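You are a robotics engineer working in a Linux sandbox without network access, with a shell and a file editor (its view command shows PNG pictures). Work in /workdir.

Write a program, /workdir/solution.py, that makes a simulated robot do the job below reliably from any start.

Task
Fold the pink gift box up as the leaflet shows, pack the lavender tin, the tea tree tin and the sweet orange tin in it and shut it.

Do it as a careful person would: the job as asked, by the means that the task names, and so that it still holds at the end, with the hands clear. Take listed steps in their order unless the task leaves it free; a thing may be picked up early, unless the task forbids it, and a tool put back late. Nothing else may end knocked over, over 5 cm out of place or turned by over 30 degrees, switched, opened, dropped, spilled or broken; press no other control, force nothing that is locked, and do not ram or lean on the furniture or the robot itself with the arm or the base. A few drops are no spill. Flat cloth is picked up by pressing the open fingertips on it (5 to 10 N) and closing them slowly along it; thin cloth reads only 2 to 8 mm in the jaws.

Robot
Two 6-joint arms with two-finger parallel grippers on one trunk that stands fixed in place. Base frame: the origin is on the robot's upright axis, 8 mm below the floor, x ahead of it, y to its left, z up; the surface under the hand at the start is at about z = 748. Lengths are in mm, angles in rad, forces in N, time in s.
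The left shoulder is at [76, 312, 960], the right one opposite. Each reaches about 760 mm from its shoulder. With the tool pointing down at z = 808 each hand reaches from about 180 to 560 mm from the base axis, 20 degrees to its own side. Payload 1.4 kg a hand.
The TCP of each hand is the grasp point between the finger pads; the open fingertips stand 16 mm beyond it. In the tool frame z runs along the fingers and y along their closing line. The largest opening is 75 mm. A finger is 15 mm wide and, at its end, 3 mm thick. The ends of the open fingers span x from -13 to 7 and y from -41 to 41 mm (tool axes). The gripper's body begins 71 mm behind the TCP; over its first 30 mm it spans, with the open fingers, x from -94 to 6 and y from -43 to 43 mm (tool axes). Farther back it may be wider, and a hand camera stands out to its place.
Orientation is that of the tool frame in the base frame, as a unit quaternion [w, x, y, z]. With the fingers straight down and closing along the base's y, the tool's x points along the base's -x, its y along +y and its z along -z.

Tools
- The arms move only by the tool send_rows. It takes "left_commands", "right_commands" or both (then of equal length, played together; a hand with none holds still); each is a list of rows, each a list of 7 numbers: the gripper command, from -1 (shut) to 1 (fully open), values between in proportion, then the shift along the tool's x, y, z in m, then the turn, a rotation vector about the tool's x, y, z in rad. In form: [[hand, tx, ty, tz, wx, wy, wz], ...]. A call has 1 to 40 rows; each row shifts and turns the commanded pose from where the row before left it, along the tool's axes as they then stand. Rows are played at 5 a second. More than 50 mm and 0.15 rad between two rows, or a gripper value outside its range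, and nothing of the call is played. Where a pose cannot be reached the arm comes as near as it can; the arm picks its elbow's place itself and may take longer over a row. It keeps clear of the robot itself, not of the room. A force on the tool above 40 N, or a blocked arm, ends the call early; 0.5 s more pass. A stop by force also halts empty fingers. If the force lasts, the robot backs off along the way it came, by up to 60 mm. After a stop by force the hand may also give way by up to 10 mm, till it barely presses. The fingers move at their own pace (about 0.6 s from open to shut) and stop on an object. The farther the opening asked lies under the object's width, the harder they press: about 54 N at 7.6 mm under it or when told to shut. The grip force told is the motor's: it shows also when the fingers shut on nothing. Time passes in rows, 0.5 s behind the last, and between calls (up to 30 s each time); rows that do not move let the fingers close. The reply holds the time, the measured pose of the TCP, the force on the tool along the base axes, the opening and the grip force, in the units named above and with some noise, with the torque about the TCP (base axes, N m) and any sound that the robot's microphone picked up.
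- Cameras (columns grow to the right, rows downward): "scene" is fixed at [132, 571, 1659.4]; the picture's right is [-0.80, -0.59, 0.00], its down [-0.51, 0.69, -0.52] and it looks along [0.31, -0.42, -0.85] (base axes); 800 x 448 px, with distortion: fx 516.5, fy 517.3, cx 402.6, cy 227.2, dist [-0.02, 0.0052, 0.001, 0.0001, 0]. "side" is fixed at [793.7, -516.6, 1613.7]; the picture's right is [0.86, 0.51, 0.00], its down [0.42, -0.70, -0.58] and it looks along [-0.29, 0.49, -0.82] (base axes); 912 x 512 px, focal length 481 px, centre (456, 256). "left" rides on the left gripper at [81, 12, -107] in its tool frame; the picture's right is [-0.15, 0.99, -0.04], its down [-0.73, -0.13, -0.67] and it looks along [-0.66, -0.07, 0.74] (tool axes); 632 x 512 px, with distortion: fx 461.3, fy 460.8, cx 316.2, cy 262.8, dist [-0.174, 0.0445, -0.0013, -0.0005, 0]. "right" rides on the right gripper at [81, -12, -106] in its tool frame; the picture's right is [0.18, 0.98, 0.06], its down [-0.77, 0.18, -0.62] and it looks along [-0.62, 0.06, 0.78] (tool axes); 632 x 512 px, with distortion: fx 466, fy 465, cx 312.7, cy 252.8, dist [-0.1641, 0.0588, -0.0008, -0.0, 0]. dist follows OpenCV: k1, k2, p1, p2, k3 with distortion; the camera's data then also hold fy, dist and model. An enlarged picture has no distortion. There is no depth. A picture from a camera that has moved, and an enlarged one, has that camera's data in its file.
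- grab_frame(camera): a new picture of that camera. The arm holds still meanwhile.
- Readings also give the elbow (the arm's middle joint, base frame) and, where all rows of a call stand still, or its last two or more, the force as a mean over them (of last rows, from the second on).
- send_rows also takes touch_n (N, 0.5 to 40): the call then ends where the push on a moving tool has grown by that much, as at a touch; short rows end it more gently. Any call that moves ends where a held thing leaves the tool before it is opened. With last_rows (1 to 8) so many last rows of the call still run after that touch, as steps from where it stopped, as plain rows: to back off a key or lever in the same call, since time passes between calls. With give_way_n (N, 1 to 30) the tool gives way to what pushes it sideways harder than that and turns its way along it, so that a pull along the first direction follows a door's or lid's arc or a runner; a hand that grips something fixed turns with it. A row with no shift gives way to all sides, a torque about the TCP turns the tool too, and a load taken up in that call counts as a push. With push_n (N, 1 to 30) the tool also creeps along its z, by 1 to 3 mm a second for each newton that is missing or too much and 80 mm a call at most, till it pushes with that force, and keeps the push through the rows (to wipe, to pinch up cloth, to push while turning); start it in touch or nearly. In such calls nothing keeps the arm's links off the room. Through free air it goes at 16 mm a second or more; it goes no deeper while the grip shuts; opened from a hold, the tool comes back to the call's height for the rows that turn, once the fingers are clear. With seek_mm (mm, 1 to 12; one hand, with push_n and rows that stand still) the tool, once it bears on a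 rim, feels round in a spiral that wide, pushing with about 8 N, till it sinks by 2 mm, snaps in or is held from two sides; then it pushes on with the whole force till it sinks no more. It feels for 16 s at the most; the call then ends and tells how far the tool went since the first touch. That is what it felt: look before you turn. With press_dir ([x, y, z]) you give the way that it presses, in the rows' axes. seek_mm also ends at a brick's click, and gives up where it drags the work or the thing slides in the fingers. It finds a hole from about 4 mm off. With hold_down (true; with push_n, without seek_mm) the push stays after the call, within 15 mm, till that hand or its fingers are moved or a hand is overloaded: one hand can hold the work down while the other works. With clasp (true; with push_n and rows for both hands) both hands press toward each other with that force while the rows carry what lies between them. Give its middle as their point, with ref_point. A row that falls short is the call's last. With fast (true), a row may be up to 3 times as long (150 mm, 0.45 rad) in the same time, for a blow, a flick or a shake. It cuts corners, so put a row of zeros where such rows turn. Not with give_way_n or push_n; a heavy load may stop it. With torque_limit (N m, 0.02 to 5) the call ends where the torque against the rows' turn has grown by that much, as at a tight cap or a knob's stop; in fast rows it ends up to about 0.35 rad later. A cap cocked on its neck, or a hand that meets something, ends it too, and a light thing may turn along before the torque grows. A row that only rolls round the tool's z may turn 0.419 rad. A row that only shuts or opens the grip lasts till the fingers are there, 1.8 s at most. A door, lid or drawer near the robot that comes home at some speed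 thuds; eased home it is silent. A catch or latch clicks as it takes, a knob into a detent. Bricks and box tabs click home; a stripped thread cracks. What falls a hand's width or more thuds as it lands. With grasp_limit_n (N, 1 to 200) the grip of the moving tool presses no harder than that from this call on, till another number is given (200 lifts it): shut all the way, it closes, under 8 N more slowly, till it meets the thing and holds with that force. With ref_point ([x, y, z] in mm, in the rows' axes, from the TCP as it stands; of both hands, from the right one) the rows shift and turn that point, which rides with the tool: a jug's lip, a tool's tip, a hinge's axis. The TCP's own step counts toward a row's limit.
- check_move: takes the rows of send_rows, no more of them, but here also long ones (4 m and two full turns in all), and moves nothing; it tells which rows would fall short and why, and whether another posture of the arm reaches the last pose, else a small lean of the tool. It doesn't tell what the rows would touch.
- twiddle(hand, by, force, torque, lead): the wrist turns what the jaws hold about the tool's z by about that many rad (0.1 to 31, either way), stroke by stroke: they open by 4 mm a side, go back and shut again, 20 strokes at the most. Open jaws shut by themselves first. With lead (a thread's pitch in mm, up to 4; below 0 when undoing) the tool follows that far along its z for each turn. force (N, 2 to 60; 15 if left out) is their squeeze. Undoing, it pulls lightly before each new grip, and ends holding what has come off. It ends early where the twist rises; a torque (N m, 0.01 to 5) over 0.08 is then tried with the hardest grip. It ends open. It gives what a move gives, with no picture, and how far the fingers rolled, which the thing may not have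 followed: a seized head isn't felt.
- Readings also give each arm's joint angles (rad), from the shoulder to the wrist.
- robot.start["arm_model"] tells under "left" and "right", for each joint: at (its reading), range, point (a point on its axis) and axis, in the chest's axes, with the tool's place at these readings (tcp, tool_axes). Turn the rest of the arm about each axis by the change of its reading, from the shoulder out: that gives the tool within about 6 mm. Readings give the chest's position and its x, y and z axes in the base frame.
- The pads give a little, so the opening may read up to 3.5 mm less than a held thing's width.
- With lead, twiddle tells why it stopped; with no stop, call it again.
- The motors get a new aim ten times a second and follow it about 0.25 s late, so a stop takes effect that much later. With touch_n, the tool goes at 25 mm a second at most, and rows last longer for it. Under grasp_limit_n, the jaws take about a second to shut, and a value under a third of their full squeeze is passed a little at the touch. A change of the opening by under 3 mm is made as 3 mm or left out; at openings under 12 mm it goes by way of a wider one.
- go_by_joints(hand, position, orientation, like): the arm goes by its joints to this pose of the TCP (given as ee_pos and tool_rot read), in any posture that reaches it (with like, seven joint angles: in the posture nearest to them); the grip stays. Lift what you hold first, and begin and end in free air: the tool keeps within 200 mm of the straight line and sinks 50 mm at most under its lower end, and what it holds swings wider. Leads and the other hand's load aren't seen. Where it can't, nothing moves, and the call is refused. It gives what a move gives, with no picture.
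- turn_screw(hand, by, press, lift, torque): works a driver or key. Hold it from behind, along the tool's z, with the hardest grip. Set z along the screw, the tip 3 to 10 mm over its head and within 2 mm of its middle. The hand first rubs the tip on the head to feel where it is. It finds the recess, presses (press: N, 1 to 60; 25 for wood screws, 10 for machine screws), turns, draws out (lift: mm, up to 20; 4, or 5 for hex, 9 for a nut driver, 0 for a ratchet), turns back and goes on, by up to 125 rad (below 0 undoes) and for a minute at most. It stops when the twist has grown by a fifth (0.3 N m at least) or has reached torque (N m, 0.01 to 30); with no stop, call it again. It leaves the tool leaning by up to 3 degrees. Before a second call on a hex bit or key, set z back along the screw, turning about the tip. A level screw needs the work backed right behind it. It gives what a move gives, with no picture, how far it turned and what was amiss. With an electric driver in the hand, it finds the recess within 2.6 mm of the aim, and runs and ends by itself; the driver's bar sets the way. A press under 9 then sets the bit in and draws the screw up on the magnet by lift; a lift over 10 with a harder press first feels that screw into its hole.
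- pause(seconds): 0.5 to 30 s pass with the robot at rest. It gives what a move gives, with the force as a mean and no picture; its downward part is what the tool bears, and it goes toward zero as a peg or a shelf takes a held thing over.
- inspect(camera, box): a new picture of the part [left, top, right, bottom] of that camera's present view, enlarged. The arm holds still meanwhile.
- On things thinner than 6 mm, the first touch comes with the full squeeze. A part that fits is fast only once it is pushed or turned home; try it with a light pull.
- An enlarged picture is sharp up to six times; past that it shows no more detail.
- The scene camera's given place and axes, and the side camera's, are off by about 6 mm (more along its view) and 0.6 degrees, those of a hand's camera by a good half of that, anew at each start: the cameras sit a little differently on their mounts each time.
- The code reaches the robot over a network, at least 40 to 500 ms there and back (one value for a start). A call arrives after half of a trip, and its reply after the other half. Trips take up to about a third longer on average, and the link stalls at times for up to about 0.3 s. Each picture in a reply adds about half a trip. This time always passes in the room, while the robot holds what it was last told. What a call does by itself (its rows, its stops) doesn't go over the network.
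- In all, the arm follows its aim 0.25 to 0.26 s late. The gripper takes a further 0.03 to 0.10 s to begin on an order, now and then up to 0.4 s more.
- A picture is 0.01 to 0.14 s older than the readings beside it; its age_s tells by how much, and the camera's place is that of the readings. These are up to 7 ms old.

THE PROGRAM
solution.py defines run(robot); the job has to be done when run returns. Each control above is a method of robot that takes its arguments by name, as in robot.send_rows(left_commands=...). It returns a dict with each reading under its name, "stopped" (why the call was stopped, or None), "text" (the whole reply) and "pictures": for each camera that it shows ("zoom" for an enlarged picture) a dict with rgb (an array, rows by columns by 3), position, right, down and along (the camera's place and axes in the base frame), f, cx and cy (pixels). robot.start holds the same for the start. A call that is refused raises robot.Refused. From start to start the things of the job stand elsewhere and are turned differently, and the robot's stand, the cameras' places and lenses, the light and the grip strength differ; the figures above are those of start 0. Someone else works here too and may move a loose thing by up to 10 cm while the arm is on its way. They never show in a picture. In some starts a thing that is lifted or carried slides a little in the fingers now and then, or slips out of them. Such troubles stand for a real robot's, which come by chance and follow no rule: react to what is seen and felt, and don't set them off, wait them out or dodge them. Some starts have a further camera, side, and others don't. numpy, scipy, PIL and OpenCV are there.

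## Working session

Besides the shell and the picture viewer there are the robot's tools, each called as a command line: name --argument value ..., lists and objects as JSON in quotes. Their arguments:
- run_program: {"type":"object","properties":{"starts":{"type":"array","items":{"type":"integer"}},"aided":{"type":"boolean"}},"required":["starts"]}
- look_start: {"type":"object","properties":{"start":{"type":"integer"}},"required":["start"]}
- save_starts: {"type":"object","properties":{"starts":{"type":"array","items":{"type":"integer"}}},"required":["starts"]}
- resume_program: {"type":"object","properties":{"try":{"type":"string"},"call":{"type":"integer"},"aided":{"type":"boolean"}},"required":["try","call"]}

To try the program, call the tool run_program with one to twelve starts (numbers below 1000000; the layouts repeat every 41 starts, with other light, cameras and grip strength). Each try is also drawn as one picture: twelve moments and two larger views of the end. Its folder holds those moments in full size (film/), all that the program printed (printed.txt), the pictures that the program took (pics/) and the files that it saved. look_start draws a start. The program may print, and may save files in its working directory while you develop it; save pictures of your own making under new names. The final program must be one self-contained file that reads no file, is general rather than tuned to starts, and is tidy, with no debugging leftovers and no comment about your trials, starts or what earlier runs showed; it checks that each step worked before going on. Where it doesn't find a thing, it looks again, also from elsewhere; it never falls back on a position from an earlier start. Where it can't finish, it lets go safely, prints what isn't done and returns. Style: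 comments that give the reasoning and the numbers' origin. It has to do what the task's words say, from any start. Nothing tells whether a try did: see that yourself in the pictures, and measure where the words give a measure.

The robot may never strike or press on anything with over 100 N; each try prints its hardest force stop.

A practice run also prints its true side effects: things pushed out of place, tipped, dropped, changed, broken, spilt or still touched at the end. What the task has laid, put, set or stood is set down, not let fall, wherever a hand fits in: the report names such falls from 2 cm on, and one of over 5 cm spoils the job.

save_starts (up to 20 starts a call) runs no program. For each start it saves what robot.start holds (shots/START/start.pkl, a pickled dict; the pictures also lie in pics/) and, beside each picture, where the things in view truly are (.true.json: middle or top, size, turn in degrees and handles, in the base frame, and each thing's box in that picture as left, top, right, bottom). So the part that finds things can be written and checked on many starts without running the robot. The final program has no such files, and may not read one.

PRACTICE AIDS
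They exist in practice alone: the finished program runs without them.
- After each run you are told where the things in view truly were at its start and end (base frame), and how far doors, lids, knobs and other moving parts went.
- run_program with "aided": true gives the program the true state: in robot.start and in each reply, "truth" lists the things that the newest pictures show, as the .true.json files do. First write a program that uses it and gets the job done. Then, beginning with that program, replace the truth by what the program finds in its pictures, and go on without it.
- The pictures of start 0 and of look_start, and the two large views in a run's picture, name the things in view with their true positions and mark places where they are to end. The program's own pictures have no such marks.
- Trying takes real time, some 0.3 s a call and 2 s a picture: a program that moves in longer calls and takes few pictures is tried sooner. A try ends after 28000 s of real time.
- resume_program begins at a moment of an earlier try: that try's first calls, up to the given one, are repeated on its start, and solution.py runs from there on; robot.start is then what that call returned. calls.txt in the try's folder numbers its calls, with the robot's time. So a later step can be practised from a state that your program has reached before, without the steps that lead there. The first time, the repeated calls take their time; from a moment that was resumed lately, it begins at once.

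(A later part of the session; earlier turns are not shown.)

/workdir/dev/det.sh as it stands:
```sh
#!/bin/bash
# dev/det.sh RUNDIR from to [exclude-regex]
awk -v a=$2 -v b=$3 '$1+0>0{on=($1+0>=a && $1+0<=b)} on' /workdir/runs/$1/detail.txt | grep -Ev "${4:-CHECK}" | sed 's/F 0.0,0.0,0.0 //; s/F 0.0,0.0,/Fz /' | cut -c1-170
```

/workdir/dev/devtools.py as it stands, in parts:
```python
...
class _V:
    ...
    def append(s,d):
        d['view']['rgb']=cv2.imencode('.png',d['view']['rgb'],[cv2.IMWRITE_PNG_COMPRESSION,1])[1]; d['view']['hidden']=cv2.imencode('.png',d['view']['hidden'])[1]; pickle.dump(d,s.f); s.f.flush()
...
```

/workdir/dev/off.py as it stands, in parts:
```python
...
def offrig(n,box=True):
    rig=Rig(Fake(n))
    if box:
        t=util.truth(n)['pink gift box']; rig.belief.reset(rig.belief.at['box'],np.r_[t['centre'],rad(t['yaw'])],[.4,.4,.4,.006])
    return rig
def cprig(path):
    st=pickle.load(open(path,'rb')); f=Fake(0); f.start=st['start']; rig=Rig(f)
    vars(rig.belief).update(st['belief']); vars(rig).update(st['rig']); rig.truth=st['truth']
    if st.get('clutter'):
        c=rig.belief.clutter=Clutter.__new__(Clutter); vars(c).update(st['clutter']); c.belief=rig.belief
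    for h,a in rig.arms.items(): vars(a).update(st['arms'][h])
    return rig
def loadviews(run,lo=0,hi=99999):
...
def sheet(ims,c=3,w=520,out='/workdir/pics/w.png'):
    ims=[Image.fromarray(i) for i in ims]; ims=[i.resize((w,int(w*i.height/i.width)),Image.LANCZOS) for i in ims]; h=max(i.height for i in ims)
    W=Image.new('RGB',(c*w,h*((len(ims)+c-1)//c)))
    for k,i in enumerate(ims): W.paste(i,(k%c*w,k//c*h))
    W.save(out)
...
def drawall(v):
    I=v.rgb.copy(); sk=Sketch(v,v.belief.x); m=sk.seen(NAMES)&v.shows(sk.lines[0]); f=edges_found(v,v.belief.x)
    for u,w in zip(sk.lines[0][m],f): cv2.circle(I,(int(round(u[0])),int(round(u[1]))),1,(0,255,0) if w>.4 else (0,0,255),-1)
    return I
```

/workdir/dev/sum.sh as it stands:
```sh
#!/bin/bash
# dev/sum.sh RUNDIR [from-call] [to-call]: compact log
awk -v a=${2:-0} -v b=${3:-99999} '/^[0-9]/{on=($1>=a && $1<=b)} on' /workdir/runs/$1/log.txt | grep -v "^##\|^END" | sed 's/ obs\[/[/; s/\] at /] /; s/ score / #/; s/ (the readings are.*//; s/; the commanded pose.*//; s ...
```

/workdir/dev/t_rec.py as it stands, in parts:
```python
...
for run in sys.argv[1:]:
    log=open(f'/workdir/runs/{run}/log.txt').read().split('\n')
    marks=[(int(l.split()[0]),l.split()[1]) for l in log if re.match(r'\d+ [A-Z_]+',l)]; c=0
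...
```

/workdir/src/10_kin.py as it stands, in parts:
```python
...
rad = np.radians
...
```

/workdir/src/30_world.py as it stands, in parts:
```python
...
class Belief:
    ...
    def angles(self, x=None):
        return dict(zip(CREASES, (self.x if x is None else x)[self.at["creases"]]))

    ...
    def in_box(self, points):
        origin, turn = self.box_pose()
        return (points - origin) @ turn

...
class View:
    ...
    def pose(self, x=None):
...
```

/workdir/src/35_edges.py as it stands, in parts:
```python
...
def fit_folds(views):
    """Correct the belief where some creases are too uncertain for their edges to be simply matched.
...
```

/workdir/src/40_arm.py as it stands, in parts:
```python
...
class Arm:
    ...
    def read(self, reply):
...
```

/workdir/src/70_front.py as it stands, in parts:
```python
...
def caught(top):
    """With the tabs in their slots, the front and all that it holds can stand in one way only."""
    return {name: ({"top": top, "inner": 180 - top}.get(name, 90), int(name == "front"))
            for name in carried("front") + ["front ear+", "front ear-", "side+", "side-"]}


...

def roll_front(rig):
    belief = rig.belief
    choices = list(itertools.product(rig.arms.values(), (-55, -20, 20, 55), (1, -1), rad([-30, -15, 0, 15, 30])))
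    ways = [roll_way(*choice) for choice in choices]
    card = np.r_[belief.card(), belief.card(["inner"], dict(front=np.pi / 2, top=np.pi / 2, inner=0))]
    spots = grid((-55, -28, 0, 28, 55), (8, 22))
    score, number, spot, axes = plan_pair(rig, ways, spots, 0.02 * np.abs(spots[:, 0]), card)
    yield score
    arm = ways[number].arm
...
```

```bash
cd /workdir/dev && cat > t_a.py <<'EOF'
from off import *
import re,os
for run in sorted(glob.glob('/workdir/runs/09[45]_*')):
    log=open(run+'/detail.txt').read().split('\n')
    cps=sorted(glob.glob(run+'/cp_*.pkl'),key=lambda p:int(p.split('_')[-1][:-4])); st=pickle.load(open(cps[0],'rb')); b=st['belief']
    j=np.degrees(b['x'][b['at']['right','joints']])
    out={}; pos=None; cur=None
    for l in log:
        m=re.match(r'\d+ ([A-Z_]+) (\S+)',l)
        if m: cur=m[2] if m[1]=='RAISE_PANEL' else None; p0=pos
        m=re.search(r'box=\[(-?\d+), (-?\d+), \d+\],(\d+)',l)
        if m: pos=np.array([int(m[1]),int(m[2]),int(m[3])])
        if 'dwell' in l and cur in('s+','s-') and p0 is not None:
            d=(pos-p0)[:2]@[np.cos(rad(pos[2])),np.sin(rad(pos[2]))]*(1 if cur=='s-' else -1); out.setdefault(cur,[]).append(round(d))
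    print(run[-11:],'j4 %.1f j5 %.1f'%(j[3],j[4]),'inward drift',out.get('s-'),out.get('s+'))
EOF
python3 t_a.py; cd ..; dev/sum.sh 095_start53 142 143; grep -h "shut r\|shut l" runs/095_start8/detail.txt | awk '{print $(NF-2),$(NF-1),$NF}' | head -0; grep -h -A3 "shut r" runs/095_start8/detail.txt | grep -o "follow.*open [0-9. ]*" | grep -o "open.*" | head -5; dev/det.sh 095_start6 1060 1075 "CHECK|File|raise|^  |^$" | head -8
```

```text
/094_start0 j4 4.6 j5 0.3 inward drift [19] None
/094_start1 j4 5.5 j5 -0.2 inward drift [16, 16, 13] [5, -1, 0]
094_start12 j4 -3.1 j5 -2.2 inward drift [7, 1, 5] [-1, -1, 1]
094_start13 j4 1.4 j5 2.0 inward drift [8, 9, 4] [8, -1, 2]
094_start14 j4 -1.0 j5 -0.6 inward drift [7, 19, 15, 1] [16, 0, 1]
094_start17 j4 1.8 j5 -0.1 inward drift [7, 11, 2, 8] [10, -1, 2]
094_start18 j4 2.5 j5 -0.1 inward drift [5, 1, 4] [7, 0, 0]
/094_start5 j4 0.4 j5 -1.2 inward drift [9, -1, 4] [10, 0, 0]
095_start10 j4 -1.7 j5 -0.8 inward drift [8, -1, 2] [9, -1, 0]
095_start11 j4 0.9 j5 -0.8 inward drift [8, 6, 4] [12, -1, 1]
095_start15 j4 1.8 j5 1.4 inward drift [6, 18, 8, 11] [15, 0, 1]
095_start16 j4 -0.3 j5 0.8 inward drift [7, 21, 4, 1] [0, 0]
095_start17 j4 1.6 j5 -0.1 inward drift [7, 11, 13, 3, 3] [0, 0, 3]
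095_start41 j4 4.2 j5 0.3 inward drift [19, 22, 19, 17, 21, 19, 25, 5, 15] None
095_start46 j4 0.3 j5 -1.2 inward drift [8, 2, 6] [1, 0]
095_start53 j4 -3.2 j5 -2.1 inward drift [7, 2, 3] [11, -2, 3]
095_start59 j4 2.6 j5 -0.0 inward drift [6, 9, 12, 26, 12, 10] [13, 0, 1]
/095_start6 j4 -0.3 j5 0.1 inward drift [9, 17, 0, 4] [2, -1, 3]
/095_start7 j4 -0.2 j5 0.5 inward drift [7, 6, 4] [6, -1, 2]
/095_start8 j4 -1.3 j5 1.4 inward drift [6, 20, -1, 4] [-1, -2, 7]

142 RAISE_PANEL s+ 173 #14 [4] 390,-168,177 s+=92^145 fe+=-3/-37 be+=-37
open 2.4 20.1 
open 2.4 18.2 
open 2.4 19.0 
open 2.6 11.8 
open 2.6 19.7 
```

```bash
cd /workdir && for d in runs/095_*; do echo -n "${d:9} "; awk '/ shut /{l=$0; s=1; next} s{match(l,/open [0-9.]+ [0-9.]+/); printf "%s|", substr(l,RSTART+5,RLENGTH-5); s=0}' $d/detail.txt | cut -c1-110; done; cd dev; cat > t_b.py <<'EOF'
from off import *
ims=[]
for run,lo,hi in [('095_start53',160,169),('095_start53',299,303)]:
    vs=[v for v in loadviews(run,lo,hi) if v.d['who'] in('look_at','close_up')][:2]
    b=vs[0].belief; vs[1].belief=b
    f=fit_folds(vs); ims+=[drawall(v) for v in vs]; print(f,{k:round(np.degrees(a)) for k,a in b.angles().items() if abs(a)>.02})
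sheet(ims,2,600)
EOF
python3 t_b.py
```

```text
start10 2.6 22.4|2.6 13.2|2.6 17.8|2.6 15.1|2.6 17.4|2.6 17.3||9.0 27.8|2.6 21.8|9.3 19.3|9.0 30.7|49.3 30.5|48.7 30.6
start11 2.6 17.8|2.6 17.7|2.3 25.8|2.6 34.8|2.6 17.3|2.3 17.7|2.3 25.6|2.6 21.4|9.1 32.8|48.6 25.9|48.9 26.7|48.9 25.2
start15 2.7 13.4|2.4 17.9|2.4 17.2|2.4 16.9|2.4 20.3|9.2 30.7|2.4 23.4|49.4 26.7|9.2 31.4|48.9 26.2|49.1 23.7|9.2 31.3
start16 2.2 23.4|2.6 21.7|2.2 17.8|2.6 18.2|2.2 44.2|2.2 26.3|2.2 23.4|2.6 20.0|48.8 27.9|9.2 33.5|49.2 26.0|49.2 26.9
start17 2.5 19.2|2.6 15.2|2.5 19.3|2.4 25.0|2.5 19.3|2.6 17.4|2.5 24.8|2.3 25.7|2.5 19.8|2.4 19.5|2.5 20.7|
start41 2.6 15.1|
start46 2.3 34.4|2.7 13.8|2.3 40.3|2.3 14.0|2.3 24.7|2.3 54.8|49.1 27.2|48.8 26.8|9.0 32.6|49.1 23.8|48.8 27.2|9.0 32.
start53 2.5 16.3|1.1 0.2||||
start59 2.4 11.3|2.4 14.0|2.4 21.7|2.4 29.9|2.2 26.9|2.4 30.4|2.4 23.4|9.0 34.1|48.8 27.5|48.8 27.5|48.8 27.0|
start6 2.5 19.0|2.9 12.1|2.5 22.3|2.5 34.8|2.5 22.7|2.5 16.7|2.5 19.2|2.5 16.5|9.0 33.9|49.0 27.3|49.3 28.5|9.7 7.9|4
start7 2.4 12.4|2.8 22.4|2.4 50.7|2.6 17.3|2.5 20.5|2.4 27.4|2.2 50.9|2.5 22.0|
start8 2.4 19.0|2.4 19.4|2.4 19.6|2.2 19.7|2.6 15.6|2.4 17.9|2.4 24.4|2.4 19.0|2.4 19.5|2.4 19.4|9.1 33.8|49.0 28.2|9
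0.95331097 {'side+': 92, 'front ear+': -3, 'back ear+': -37}Traceback (most recent call last):
  File "/workdir/dev/t_b.py", line 5, in <module>
    b=vs[0].belief; vs[1].belief=b
      ~~^^^
IndexError: list index out of range
```

View /workdir/pics/w.png

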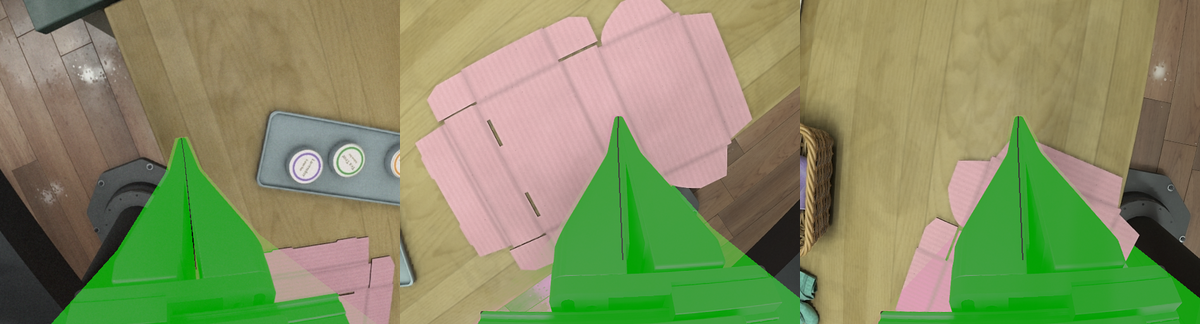

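```bash
cd /workdir/dev; sed -i "s/,('095_start53',299,303)//" t_b.py; python3 t_b.py
```

```text
0.95331097 {'side+': 92, 'front ear+': -3, 'back ear+': -37}
```

View /workdir/pics/w.png

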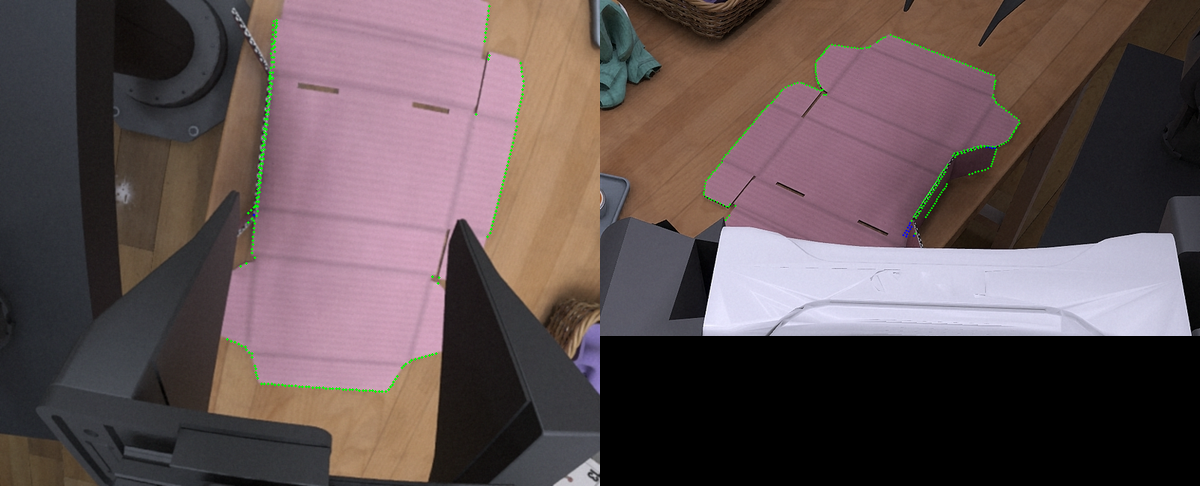

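```bash
cd /workdir/dev; cat > t_c.py <<'EOF'
from off import *
M=pickle.load(open('/workdir/runs/095_start6/moves.pkl','rb')); rig=cprig('/workdir/runs/095_start6/cp_1023.pkl'); b=rig.belief
for n,f,h,g,q,hd,F,c in M[-3:]:
    a=rig.arms[h]; print(n,f,h,g,q-g,b.in_box(a.pose(g)[0]),b.in_box(a.pose(q)[0]))
EOF
python3 t_c.py; cd ..; tail -3 runs/095_start6/calls.txt | cut -c1-150;  dev/sum.sh 095_start10 400 | sed 's/RAISE_PANEL/RP/' | grep "be-\|TROUBLE\|PACK\|!!" | cut -c1-220
```

```text
1066 swing_to right [ 0.48  0.67  1.32  1.39 -0.28  0.83] [ 0.    0.01 -0.   -0.    0.    0.  ] [ 56.06  -4.18 147.43] [ 56.2   -4.08 144.93]
1069 rise right [ 0.45  0.48  1.52  1.39 -0.27  0.8 ] [ 0.   -0.    0.   -0.01  0.    0.  ] [ 88.97  26.53 174.67] [ 87.41  25.13 173.85]
1071 swing_to right [ 0.42  0.9   0.91  1.58 -0.26  0.77] [ 0.   -0.    0.   -0.09  0.    0.  ] [  2.69  -3.02 149.13] [-13.47 -12.08 142.36]
1069 1899.4 s send_rows
1070 1899.8 s check_move
1071 1901.7 s send_rows
443 FOLD_EAR be- #25 [12] 363,-150,190 be-=182/-40
570 PRESS_FRONT #22  !! 579 heard: click, click [6] 363,-150,190 top=90/88 inner=90
906 PACK_TIN lavender tin True #13 TROUBLE the lavender tin is not where it was 16 [ 'pack_tin'] [6] 360,-73,177
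933 PACK_TIN lavender tin True #13 TROUBLE the left hand cannot reach along its way 19 [ 'pack_tin', 'line'] [6] 359,-73,177 front=88
966 PACK_TIN lavender tin True #13 TROUBLE the left hand cannot reach along its way 19 [ 'pack_tin', 'line'] [6] 359,-72,177
997 PACK_TIN lavender tin False #13 TROUBLE the left hand cannot reach along its way 19 [ 'pack_tin', 'line'] [6] 359,-73,177
1028 PACK_TIN lavender tin False #13  !! 1039 row 6 (left hand): the held thing left the tool TROUBLE row 6 (left hand): the held thing left the tool [6] 359,-72,177
1059 PACK_TIN lavender tin False #13 [8] 360,-73,177
1099 PACK_TIN tea tree tin True #15 [6] 359,-72,177
1137 PACK_TIN sweet orange tin True #13 [6] 360,-73,177
1181 CLOSE_LID #13 [4] 360,-72,177 top=90/85 back=88 lid=84/92 flap=88^122 be+=90 be-=90/-41
```

```bash
cd /workdir; ls runs/095_start6/film | tail -4; dev/sum.sh 095_start10 | grep "be-" | head -3 | cut -c1-150; python3 -c "
from PIL import Image;import glob
fs=sorted(glob.glob('runs/095_start6/film/*'));print([Image.open(f).size for f in fs[-3:]])"; cd dev; python3 -c "
from off import *
r=offrig(6); print(r.right.chain.low,r.right.chain.high)
M=pickle.load(open('/workdir/runs/095_start6/moves.pkl','rb')); print(M[-1][7],M[-1][4])
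for run in sorted(glob.glob('/workdir/runs/09[45]_*')):
    for n,f,h,g,q,hd,F,c in pickle.load(open(run+'/moves.pkl','rb')):
        if f in('swing_to','rise','sink') and (np.abs(q-g).max()>0.03 or g[3]>1.55): print(run[-11:],n,f,h[0],g,(q-g))
" | cut -c1-150 | head -30
```

```text
08_1043s.png
09_1289s.png
10_1585s.png
11_1902s.png
129 RAISE_PANEL s- 173 #19 [4] 368,-156,181 s-=94^145 fe-=-39 be-=3/-40
154 CARRY 385,-135,174 #24 [4] 384,-138,175 be-=5/-40
248 FOLD_EAR fe+ #14 [6] 394,-137,174 s+=87 fe+=87 be-=1/-40
[(640, 400), (640, 400), (640, 400)]
[-2.58 -1.54  0.44 -1.54 -1.54 -2.06] [3.02 2.06 3.05 1.54 1.54 2.06]
[ 0.42  0.92  0.89  1.51 -0.26  0.76] [ 0.43  0.9   0.91  1.5  -0.26  0.77]
/094_start0 74 swing_to l [-0.43  0.63  1.02  1.28 -0.41  1.6 ] [ 0.    0.02 -0.03  0.02  0.   -0.01]
/094_start1 378 sink l [-0.66  1.26  0.62  1.33 -0.    1.1 ] [ 0.   -0.02  0.04 -0.03  0.    0.01]
/094_start1 939 rise l [-0.86  1.06  0.69  1.41 -0.02 -0.85] [ 0.   -0.    0.03 -0.01 -0.01  0.01]
/094_start1 1058 rise l [-0.8   0.99  0.58  1.33 -0.31 -0.87] [ 0.   -0.01  0.04 -0.02 -0.01  0.01]
094_start13 872 swing_to l [-0.18  0.71  1.21  1.54 -0.06  0.14] [ 0.   -0.    0.01 -0.05 -0.    0.  ]
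094_start13 1146 rise l [-0.83  0.87  0.72  1.31  0.02 -0.07] [ 0.01  0.03 -0.04  0.02 -0.    0.01]
094_start13 1220 rise r [ 0.5   0.59  1.22  1.32 -0.03  0.55] [ 0.01 -0.02  0.03 -0.02  0.01  0.01]
094_start14 98 swing_to r [ 0.24  1.08  0.65  1.4  -0.17  1.9 ] [-0.    0.01 -0.03  0.02 -0.    0.  ]
094_start14 927 rise l [-0.75  0.94  0.64  1.19  0.19 -0.77] [ 0.   -0.02  0.05 -0.03  0.01  0.  ]
094_start17 562 rise l [-0.73  1.16  0.6   0.82  0.35 -0.89] [ 0.    0.01 -0.03  0.02  0.01 -0.  ]
/094_start5 353 swing_to l [-0.56  1.1   0.62  1.33  0.35 -0.57] [-0.    0.01 -0.04  0.02  0.   -0.  ]
/094_start5 866 swing_to l [-0.95  1.01  0.69  1.2  -0.21 -0.92] [-0.    0.01 -0.03  0.01 -0.   -0.  ]
095_start10 332 sink l [-0.61  1.24  0.67  1.21  0.45  1.26] [-0.   -0.01  0.03 -0.02 -0.   -0.  ]
095_start10 577 sink l [-1.03  1.16  0.66  1.37  0.01  0.79] [-0.01 -0.02  0.05 -0.03  0.   -0.  ]
095_start10 873 rise l [-0.81  0.92  0.74  1.14  0.13 -0.85] [ 0.    0.    0.03 -0.02  0.01  0.  ]
095_start10 890 sink l [-0.81  1.22  0.69  1.27  0.03 -0.78] [-0.   -0.01  0.04 -0.02 -0.01 -0.  ]
095_start11 373 sink l [-0.55  1.24  0.65  1.26  0.24  1.41] [-0.   -0.01  0.03 -0.02  0.   -0.  ]
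095_start11 710 sink l [-0.8   1.11  0.8   1.22  0.    1.08] [-0.   -0.02  0.03 -0.02 -0.   -0.  ]
095_start16 41 swing_to l [-1.1   1.01  0.7   1.07 -0.36  1.72] [-0.    0.02 -0.03  0.02  0.    0.01]
095_start16 201 rise r [ 0.23  0.51  1.95  1.45 -0.08  1.6 ] [-0.   -0.01  0.04 -0.1   0.01  0.01]
095_start16 403 sink l [-0.54  1.33  0.59  1.14  0.31 -0.51] [-0.   -0.02  0.04 -0.02 -0.   -0.  ]
095_start16 434 rise l [-0.53  1.14  0.59  1.35  0.31 -0.51] [ 0.    0.02 -0.03  0.02  0.01  0.01]
095_start16 852 swing_to r [0.93 0.94 0.66 1.18 0.07 0.22] [ 0.01 -0.03  0.06 -0.04  0.    0.01]
095_start16 886 swing_to l [-0.31  0.44  1.65  0.72 -0.24  2.11] [ 0.   -0.    0.   -0.    0.   -0.07]
095_start17 346 swing_to l [-0.85  1.08  0.7   0.77  0.27 -0.47] [ 0.    0.01 -0.04  0.02  0.   -0.  ]
095_start17 378 rise l [-0.85  1.14  0.59  0.83  0.27 -0.47] [ 0.    0.02 -0.04  0.02  0.    0.  ]
095_start17 581 swing_to l [-1.09  1.08  0.57  1.29  0.05  1.47] [ 0.    0.02 -0.05  0.03  0.01  0.  ]
095_start46 171 rise r [ 0.47  0.63  1.68  1.4  -0.51 -0.89] [ 0.    0.    0.03 -0.08  0.04 -0.02]
```

```bash
cd /workdir; dev/sum.sh 095_start7 440 | sed 's/RAISE_PANEL/RP/' | cut -c1-170; for s in 46 59 6 8 10 11 15 16; do echo -n "$s: "; dev/sum.sh 095_start$s | grep "inner 50\|_FRONT" | sed 's/RAISE_PANEL //; s/_FRONT//; s/\[[0-9]*\] [-0-9,]*//; s/^[0-9]* //; s/!! [0-9]* heard://; s/ [fb]e[+-]=[^ ]*//g; s/ s[+-]=[^ ]*//g; s/  */ /g' | paste -sd'|' | cut -c1-250; done
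```

```text
464 CARRY 365,-180,182 #24 [4] 363,-181,182
483 ROLL_FRONT #12 [4] 363,-181,182 front=48/52^90 top=50/34^61 inner=58/70^119
536 ROLL_FRONT #12  !! 554 row 33 (left hand): the held thing left the tool [4] 363,-185,181
589 CARRY 385,-135,178 #24 [4] 384,-136,178 fe-=87
608 ROLL_FRONT #18  !! 628 row 17 (left hand): the held thing left the tool [4] 384,-136,178 s-=88
663 ROLL_FRONT #18 [4] 384,-135,178
714 ROLL_FRONT #17 [4] 384,-135,178 s+=89
765 ROLL_FRONT #17 [4] 384,-134,178
816 ROLL_FRONT #17 [4] 384,-134,178 EXC Failed("the front's tabs do not click home") ['fold_front:2439']
46: inner 50 #16 inner=20/18^44|ROLL #12 front=50/52^90 top=50^79 inner=56/64^110|ROLL #13 front=89 top=77/80 inner=103/99^112|PRESS #22 top=90 inner=90/88|ROLL #14 top=77/90 inner=103/89|PRESS #22 top=90 inner=90
59: inner 50 #16 top=-1/6 inner=18/10|ROLL #21 front=51^90 top=50/52^85 inner=61/62^110|ROLL #20 inner=65/62^106|ROLL #21 click, click front=90 top=77/80 inner=103/99^111|PRESS #22 top=90 inner=90
6: inner 50 #16 top=0/4^15 inner=27/24^45|ROLL #17 click, click front=89 top=77/80 inner=103/99^110|PRESS #22 top=90 inner=90
8: inner 50 #16 top=0/3^13 inner=22/25^47|ROLL #19 click, click front=89 top=77/80 inner=103/99^110|PRESS #22 top=90 inner=90
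10: inner 50 #16 top=-1/4^15 inner=30/24^46|ROLL #14 front=89 top=77/75 inner=103|PRESS #22 click, click top=90/88 inner=90
11: inner 50 #16 top=-1/6^15 inner=20/14^34|ROLL #23 front=60/52^89 top=9/54^94 inner=78/43^77|ROLL #18 front=52^89 top=50/54^78 inner=57/53^92|ROLL #17 click, click front=89 top=50/80 inner=40/99^110|PRESS #22 top=90 inner=90
15: inner 50 #16 top=-0/4 inner=33/28^53|ROLL #10 click, click front=89 top=77/80 inner=103/99^110|PRESS #22 top=90 inner=90
16: inner 50 #16 top=2/5^16 inner=23^44|ROLL #13 click, click front=89 top=77/80 inner=103/99^110|PRESS #22 top=90 inner=90/88
```

```bash
cd /workdir; f(){ awk '/ROLL_FRONT/{on=1;c++} /obs\[/{on=0} on&&c<='$2 runs/095_start$1/detail.txt | grep -E "follow|roll_front|ROLL|hold " | sed 's/F 0.0,0.0,0.0 //; s/F 0.0,0.0,/Fz /; s/roll_front/rf/; s/box=[^ ]* [^ ]* [^ ]* *//' | cut -c1-135; }; for s in 7 46 59 11; do echo == $s; f $s 1; done
```

```text
== 7
483 ROLL_FRONT score 12
494 hold r 2.0,20,6.0 err 1.1,0.3,0.1 Fz -20 |20| 
505 follow l -12,-58,20 err 0.8,0.3,13 F 0.0,2.0,0.0 |4| open 8.7 13.9 front=90 top=61 inner=119 s+=88 s-=88 fe+=90 fe-=90
507 rf l -12,-58,20 err 0.8,0.3,13 F 0.0,2.0,0.0 |5| open 8.7 14.3 
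509 rf l -15,-59,22 err -2.8,-1.1,2.3 F 0.0,-2.4,-12 |10| open 8.7 14.2 
511 rf l -16,-59,23 err -3.8,-0.8,3.1 F 0.0,-3.6,-18 |15| open 8.7 14.3 
513 rf l -15,-60,18 err -2.9,-1.4,-1.2 F 0.0,-4.4,-22 |20| open 9.1 15.9 
515 rf l -14,-60,7.9 err -2.1,-1.3,-10 F -0.0,-5.0,-25 |21| open 9.2 16.9 inner=118
517 rf l -14,-60,5.8 err -2.0,-1.3,-11 F 0.0,-5.4,-27 |24| open 8.9 15.4 
519 rf l -13,-61,0.8 err -0.4,-2.8,-15 F 0.0,-5.8,-29 |25| open 8.9 15.8 
521 rf l -14,-60,2.2 err -1.0,0.7,1.4 |9| open 8.8 14.4 
523 rf l -13,-67,3.6 err -0.4,9.3,2.8 |6| front=52 top=34 inner=70 fe+=87 fe-=86
== 46
460 ROLL_FRONT score 12
471 hold r -3.7,21,3.9 err 1.2,0.6,-0.7 Fz -20 |21| 
482 follow l -50,-52,20 err -1.6,6.6,14 F 0.0,2.0,0.0 |5| open 16.4 42.9 front=90 top=79 inner=86 s+=90 s-=90 fe+=90 fe-=90
484 rf l -51,-52,20 err -1.7,6.6,14 F 0.0,2.0,0.0 |6| open 16.0 41.2 top=78 inner=88
486 rf l -53,-51,22 err -2.0,0.7,2.4 F -0.0,-2.4,-12 |12| open 14.0 53.7 top=74 inner=96
488 rf l -52,-52,22 err -1.3,0.5,2.1 F 0.0,-3.6,-18 |16| open 8.6 34.9 top=70 inner=110
490 rf l -51,-52,20 err -0.7,0.4,1.8 F -0.0,-4.4,-22 |19| open 8.6 35.5 
492 rf l -52,-50,22 err -1.3,1.7,4.0 F -0.0,-5.0,-25 |22| open 8.6 34.8 
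494 rf l -52,-49,22 err -1.5,2.8,5.5 F 0.0,-5.4,-27 |23| open 8.6 34.9 
496 rf l -52,-49,22 err -1.8,3.4,6.1 F -0.0,-5.8,-29 |24| open 8.6 34.7 top=71 inner=109
498 rf l -51,-56,19 err 1.4,-7.2,-2.6 |11| open 8.6 35.2 top=72
500 rf l -50,-64,14 err 2.3,-0.3,-7.2 |1| top=70 inner=108
== 59
601 ROLL_FRONT score 21
612 hold r -3.6,20,4.4 err -0.6,0.9,-0.8 Fz -20 |23| 
623 follow l 21,-53,20 err 0.7,5.8,11 F 0.0,2.0,0.0 |4| open 16.8 49.2 front=90 top=85 inner=78 s+=90 s-=89 fe+=90 fe-=90
625 rf l 21,-53,20 err 0.7,5.8,11 F 0.0,2.0,0.0 |5| open 16.6 47.8 top=84 inner=79
627 rf l 18,-54,22 err -2.5,-1.0,1.9 F -0.0,-2.4,-12 |12| open 16.4 46.2 front=89 inner=81
629 rf l 18,-53,22 err -2.6,-0.4,1.9 F -0.0,-3.6,-18 |15| open 16.0 44.8 top=83 inner=82
631 rf l 20,-54,20 err -1.2,-1.0,1.2 F 0.0,-4.4,-22 |21| open 15.8 43.9 top=82 inner=83
633 rf l 19,-54,20 err -1.3,-1.1,1.9 F -0.0,-5.0,-25 |25| open 15.6 41.7 top=81 inner=85
635 rf l 20,-55,17 err -0.6,-2.2,-0.3 F 0.0,-5.4,-27 |28| open 15.2 39.5 top=80 inner=87 s-=88
637 rf l 21,-55,15 err 0.5,-2.5,-0.9 F 0.0,-5.8,-29 |29| open 14.6 37.1 top=79 inner=89
639 rf l 20,-57,20 err -1.0,-1.9,4.9 |3| open 9.0 21.5 front=90 top=70 inner=110 s+=88
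641 rf l 25,-69,14 err 3.6,0.8,-1.2 |9| inner=108
== 11
548 ROLL_FRONT score 23
559 hold r -0.8,22,3.1 err 2.7,-0.4,-0.6 Fz -20 |21| 
570 follow l -19,-53,24 err 0.6,5.5,15 F -0.0,2.0,0.0 |5| open 17.2 41.2 front=89 top=94 inner=66 s+=90 s-=90 fe+=90 fe-=90
572 rf l -19,-53,24 err 0.5,5.4,15 F -0.0,2.0,0.0 |4| open 17.2 40.6 
574 rf l -21,-54,26 err -1.8,-1.0,1.9 F 0.0,-2.4,-12 |12| open 16.9 39.3 top=93 inner=68
576 rf l -21,-54,27 err -1.9,-0.6,2.5 F -0.0,-3.6,-18 |15| open 16.4 37.8 top=91 inner=70
578 rf l -21,-54,26 err -1.4,-0.6,3.0 F -0.0,-4.4,-22 |21| open 16.4 37.8 inner=71
580 rf l -20,-54,26 err -0.7,-1.0,3.3 F 0.0,-5.0,-25 |25| open 16.4 36.3 top=90 inner=72
582 rf l -19,-56,21 err 0.7,-2.6,-0.3 F 0.0,-5.4,-27 |29| open 16.1 36.2 
584 rf l -19,-55,21 err 0.8,-2.1,0.6 F -0.0,-5.8,-29 |31| open 16.1 35.8 top=89 inner=73
586 rf l -20,-55,25 err -1.8,0.6,3.8 |5| open 15.9 34.1 top=87 inner=77
588 rf l -16,-67,18 err 2.4,3.2,-2.5 |8| front=52 top=54 inner=43 s+=89 fe+=87 fe-=88
```

```bash
cd /workdir; for d in runs/09[45]_*; do awk -v d=${d:5} '/ROLL_FRONT/{on=1;c++;k=0;r=""} on&&/follow/{f=$0} on&&/roll_front/{k++; if(k==1)g=$0} /heard/&&on{r="CLICK" k} /obs\[/&&on{on=0; if(c<=3){sub(/.*follow /,"",f); sub(/F [^|]*\|[0-9]*\|/,"",f); sub(/box=[^ ]* [^ ]* [^ ]* /,"",f); sub(/ (s|fe)[+-]=.*/,"",f); match(g,/open [0-9.]+ [0-9.]+/); print d,c,f,"|",substr(g,RSTART+5,RLENGTH-5),r}; if(r!="")c=9}' $d/detail.txt; done | sed 's/_start/ /; s/front=[0-9]* //'
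```

```text
094 1 1 l 54,-53,23 err -1.0,5.8,14  open 17.6 44.7 top=93 inner=66 | 17.6 43.7 
094 1 2 l 19,-57,15 err -0.6,0.9,5.7  open 8.6 29.0 top=69 inner=111 | 8.6 29.6 
094 12 1 l 55,-53,17 err 0.4,5.3,7.6  open 17.2 48.1 top=82 inner=83 | 16.9 46.9 CLICK4
094 13 1 l 55,-56,12 err -0.1,2.4,2.7  open 8.6 43.5 top=70 inner=110 | 9.0 13.5 CLICK3
094 14 1 l 27,-58,17 err 0.7,1.0,9.4  open 8.7 37.6 top=69 inner=111 | 8.7 37.6 
094 18 1 l 22,-54,15 err 1.6,4.7,5.7  open 16.5 37.4 top=78 inner=89 | 16.2 35.6 CLICK6
094 5 1 l -49,-56,14 err 0.1,2.6,8.6  open 8.5 48.3 top=70 inner=110 | 9.0 18.8 CLICK5
095 10 1 l -11,-58,12 err 2.7,0.8,4.6  open 8.7 35.9 top=70 inner=111 | 8.7 35.9 
095 11 1 l -19,-53,24 err 0.6,5.5,15  open 17.2 41.2 top=94 inner=66 | 17.2 40.6 
095 11 2 l 14,-40,42 err -6.1,18,33  top=70 inner=51 | 6.0 0.0 
095 11 3 l 21,-57,13 err 0.5,1.1,3.8  open 8.3 53.1 top=70 inner=110 | 9.1 13.3 CLICK2
095 15 1 l -11,-57,13 err 2.8,1.5,7.8  open 8.4 53.1 top=70 inner=110 | 8.9 13.5 CLICK3
095 16 1 l 32,-58,15 err 5.5,0.6,8.1  open 8.5 55.9 top=70 inner=110 | 8.9 14.3 CLICK3
095 17 1  |  
095 17 2  |  
095 17 3  |  
095 46 1 l -50,-52,20 err -1.6,6.6,14  open 16.4 42.9 top=79 inner=86 | 16.0 41.2 
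095 46 2 l 27,-59,6.3 err 0.2,-0.1,-0.9  open 8.6 25.7 top=68 inner=112 | 8.6 25.5 
095 46 3 l 29,-57,3.8 err 1.8,1.6,-3.4  open 8.6 55.4 inner=89 | 9.0 14.1 
095 59 1 l 21,-53,20 err 0.7,5.8,11  open 16.8 49.2 top=85 inner=78 | 16.6 47.8 
095 59 2 l 22,-55,45 err 2.2,3.9,36  open 6.8 55.7 top=59 inner=106 | 7.6 26.0 
095 59 3 l 21,-57,12 err 1.0,1.4,2.9  open 8.4 56.3 top=69 inner=111 | 9.0 14.2 CLICK3
095 6 1 l 21,-57,14 err 0.5,1.3,5.1  open 8.6 56.9 top=70 inner=110 | 9.0 19.6 CLICK4
095 7 1 l -12,-58,20 err 0.8,0.3,13  open 8.7 13.9 top=61 inner=119 | 8.7 14.3 
095 7 2 l -11,-57,9.8 err 2.1,1.0,2.6  open 8.4 34.0 top=58 inner=121 | 8.4 34.1 
095 7 3 l 56,-59,12 err 0.9,-1.0,3.1  open 8.5 28.3 top=58 inner=121 | 8.5 28.5 
095 8 1 l 56,-56,15 err 0.7,2.4,6.1  open 8.4 57.4 top=70 inner=110 | 8.9 19.9 CLICK4
```

```bash
cd /workdir; cd dev; python3 - <<'EOF'
from off import *
import re
for run in sorted(glob.glob('/workdir/runs/09[45]_*')):
    m=re.search(r'(\d+) ROLL_FRONT',open(run+'/log.txt').read())
    if not m: continue
    n=max(k for k in (int(p.split('_')[-1][:-4]) for p in glob.glob(run+'/cp_*.pkl')) if k<=int(m[1]))
    T=pickle.load(open(f'{run}/cp_{n}.pkl','rb'))['truth']
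    det=open(run+'/detail.txt').read(); part=det[det.index('ROLL_FRONT'):].split('roll_front')[0]
    fl=[re.sub(r'box=\S+ \S+ \S+ ?','',l) for l in part.split('\n') if ' follow ' in l]
    M=[x for x in pickle.load(open(run+'/moves.pkl','rb')) if x[1]=='follow' and x[0]>int(m[1]) and x[2]=='left'][:1]
    ax=''
    if M:
        rig=cprig(f'{run}/cp_{n}.pkl'); R=rig.left.pose(M[0][3])[1]; ax='pitch %.0f'%np.degrees(np.arcsin(R[2,0]))+' j4 %.1f j5 %.1f'%tuple(np.degrees(rig.belief.x[rig.belief.at['left','joints']][3:5]))+' q2 %.2f'%M[0][3][2]
    print(run[-11:],[round(T[k]['now']) for k in('side+','side-','front ear+','front ear-','top','inner')],ax,re.findall(r'top=\d+ inner=\d+',fl[-1]) if fl else '')
EOF
```

```text
/094_start1 [86, 86, 87, 80, 3, 17] pitch 0 j4 -1.8 j5 3.1 q2 1.12 ['top=93 inner=66']
094_start12 [88, 83, 87, 87, 2, 26] pitch -0 j4 0.3 j5 -0.2 q2 1.03 ['top=82 inner=83']
094_start13 [87, 87, 86, 72, 0, 19] pitch 0 j4 1.3 j5 -0.5 q2 0.85 ['top=70 inner=110']
094_start14 [88, 87, 87, 87, 6, 20] pitch -15 j4 -1.9 j5 -1.6 q2 0.81 ['top=69 inner=111']
094_start18 [87, 85, 87, 81, 3, 22] pitch 0 j4 2.5 j5 -1.7 q2 1.33 ['top=78 inner=89']
/094_start5 [88, 87, 88, 82, 6, 13] pitch -30 j4 4.0 j5 0.5 q2 0.98 ['top=70 inner=110']
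095_start10 [87, 86, 87, 87, 4, 24] pitch -15 j4 -3.4 j5 0.9 q2 1.07 ['top=70 inner=111']
095_start11 [88, 87, 87, 81, 6, 14] pitch 0 j4 0.7 j5 1.0 q2 0.91 ['top=94 inner=66']
095_start15 [87, 87, 87, 83, 4, 28] pitch -30 j4 -0.9 j5 -1.1 q2 0.74 ['top=70 inner=110']
095_start16 [87, 86, 87, 88, 5, 23] pitch -15 j4 2.9 j5 3.0 q2 0.99 ['top=70 inner=110']
095_start17 [85, 86, 87, 87, 2, 26]  
095_start46 [88, 87, 88, 73, 1, 18] pitch -30 j4 3.7 j5 0.5 q2 0.89 ['top=79 inner=86']
095_start59 [87, 86, 87, 88, 6, 10] pitch 0 j4 2.5 j5 -1.7 q2 0.79 ['top=85 inner=78']
/095_start6 [87, 88, 90, 85, 4, 24] pitch 0 j4 -0.3 j5 0.2 q2 0.81 ['top=70 inner=110']
/095_start7 [88, 85, 87, 84, 3, 27] pitch -15 j4 0.6 j5 0.8 q2 0.81 ['top=61 inner=119']
/095_start8 [87, 85, 88, 87, 3, 25] pitch -0 j4 -3.5 j5 1.1 q2 0.99 ['top=70 inner=110']
```

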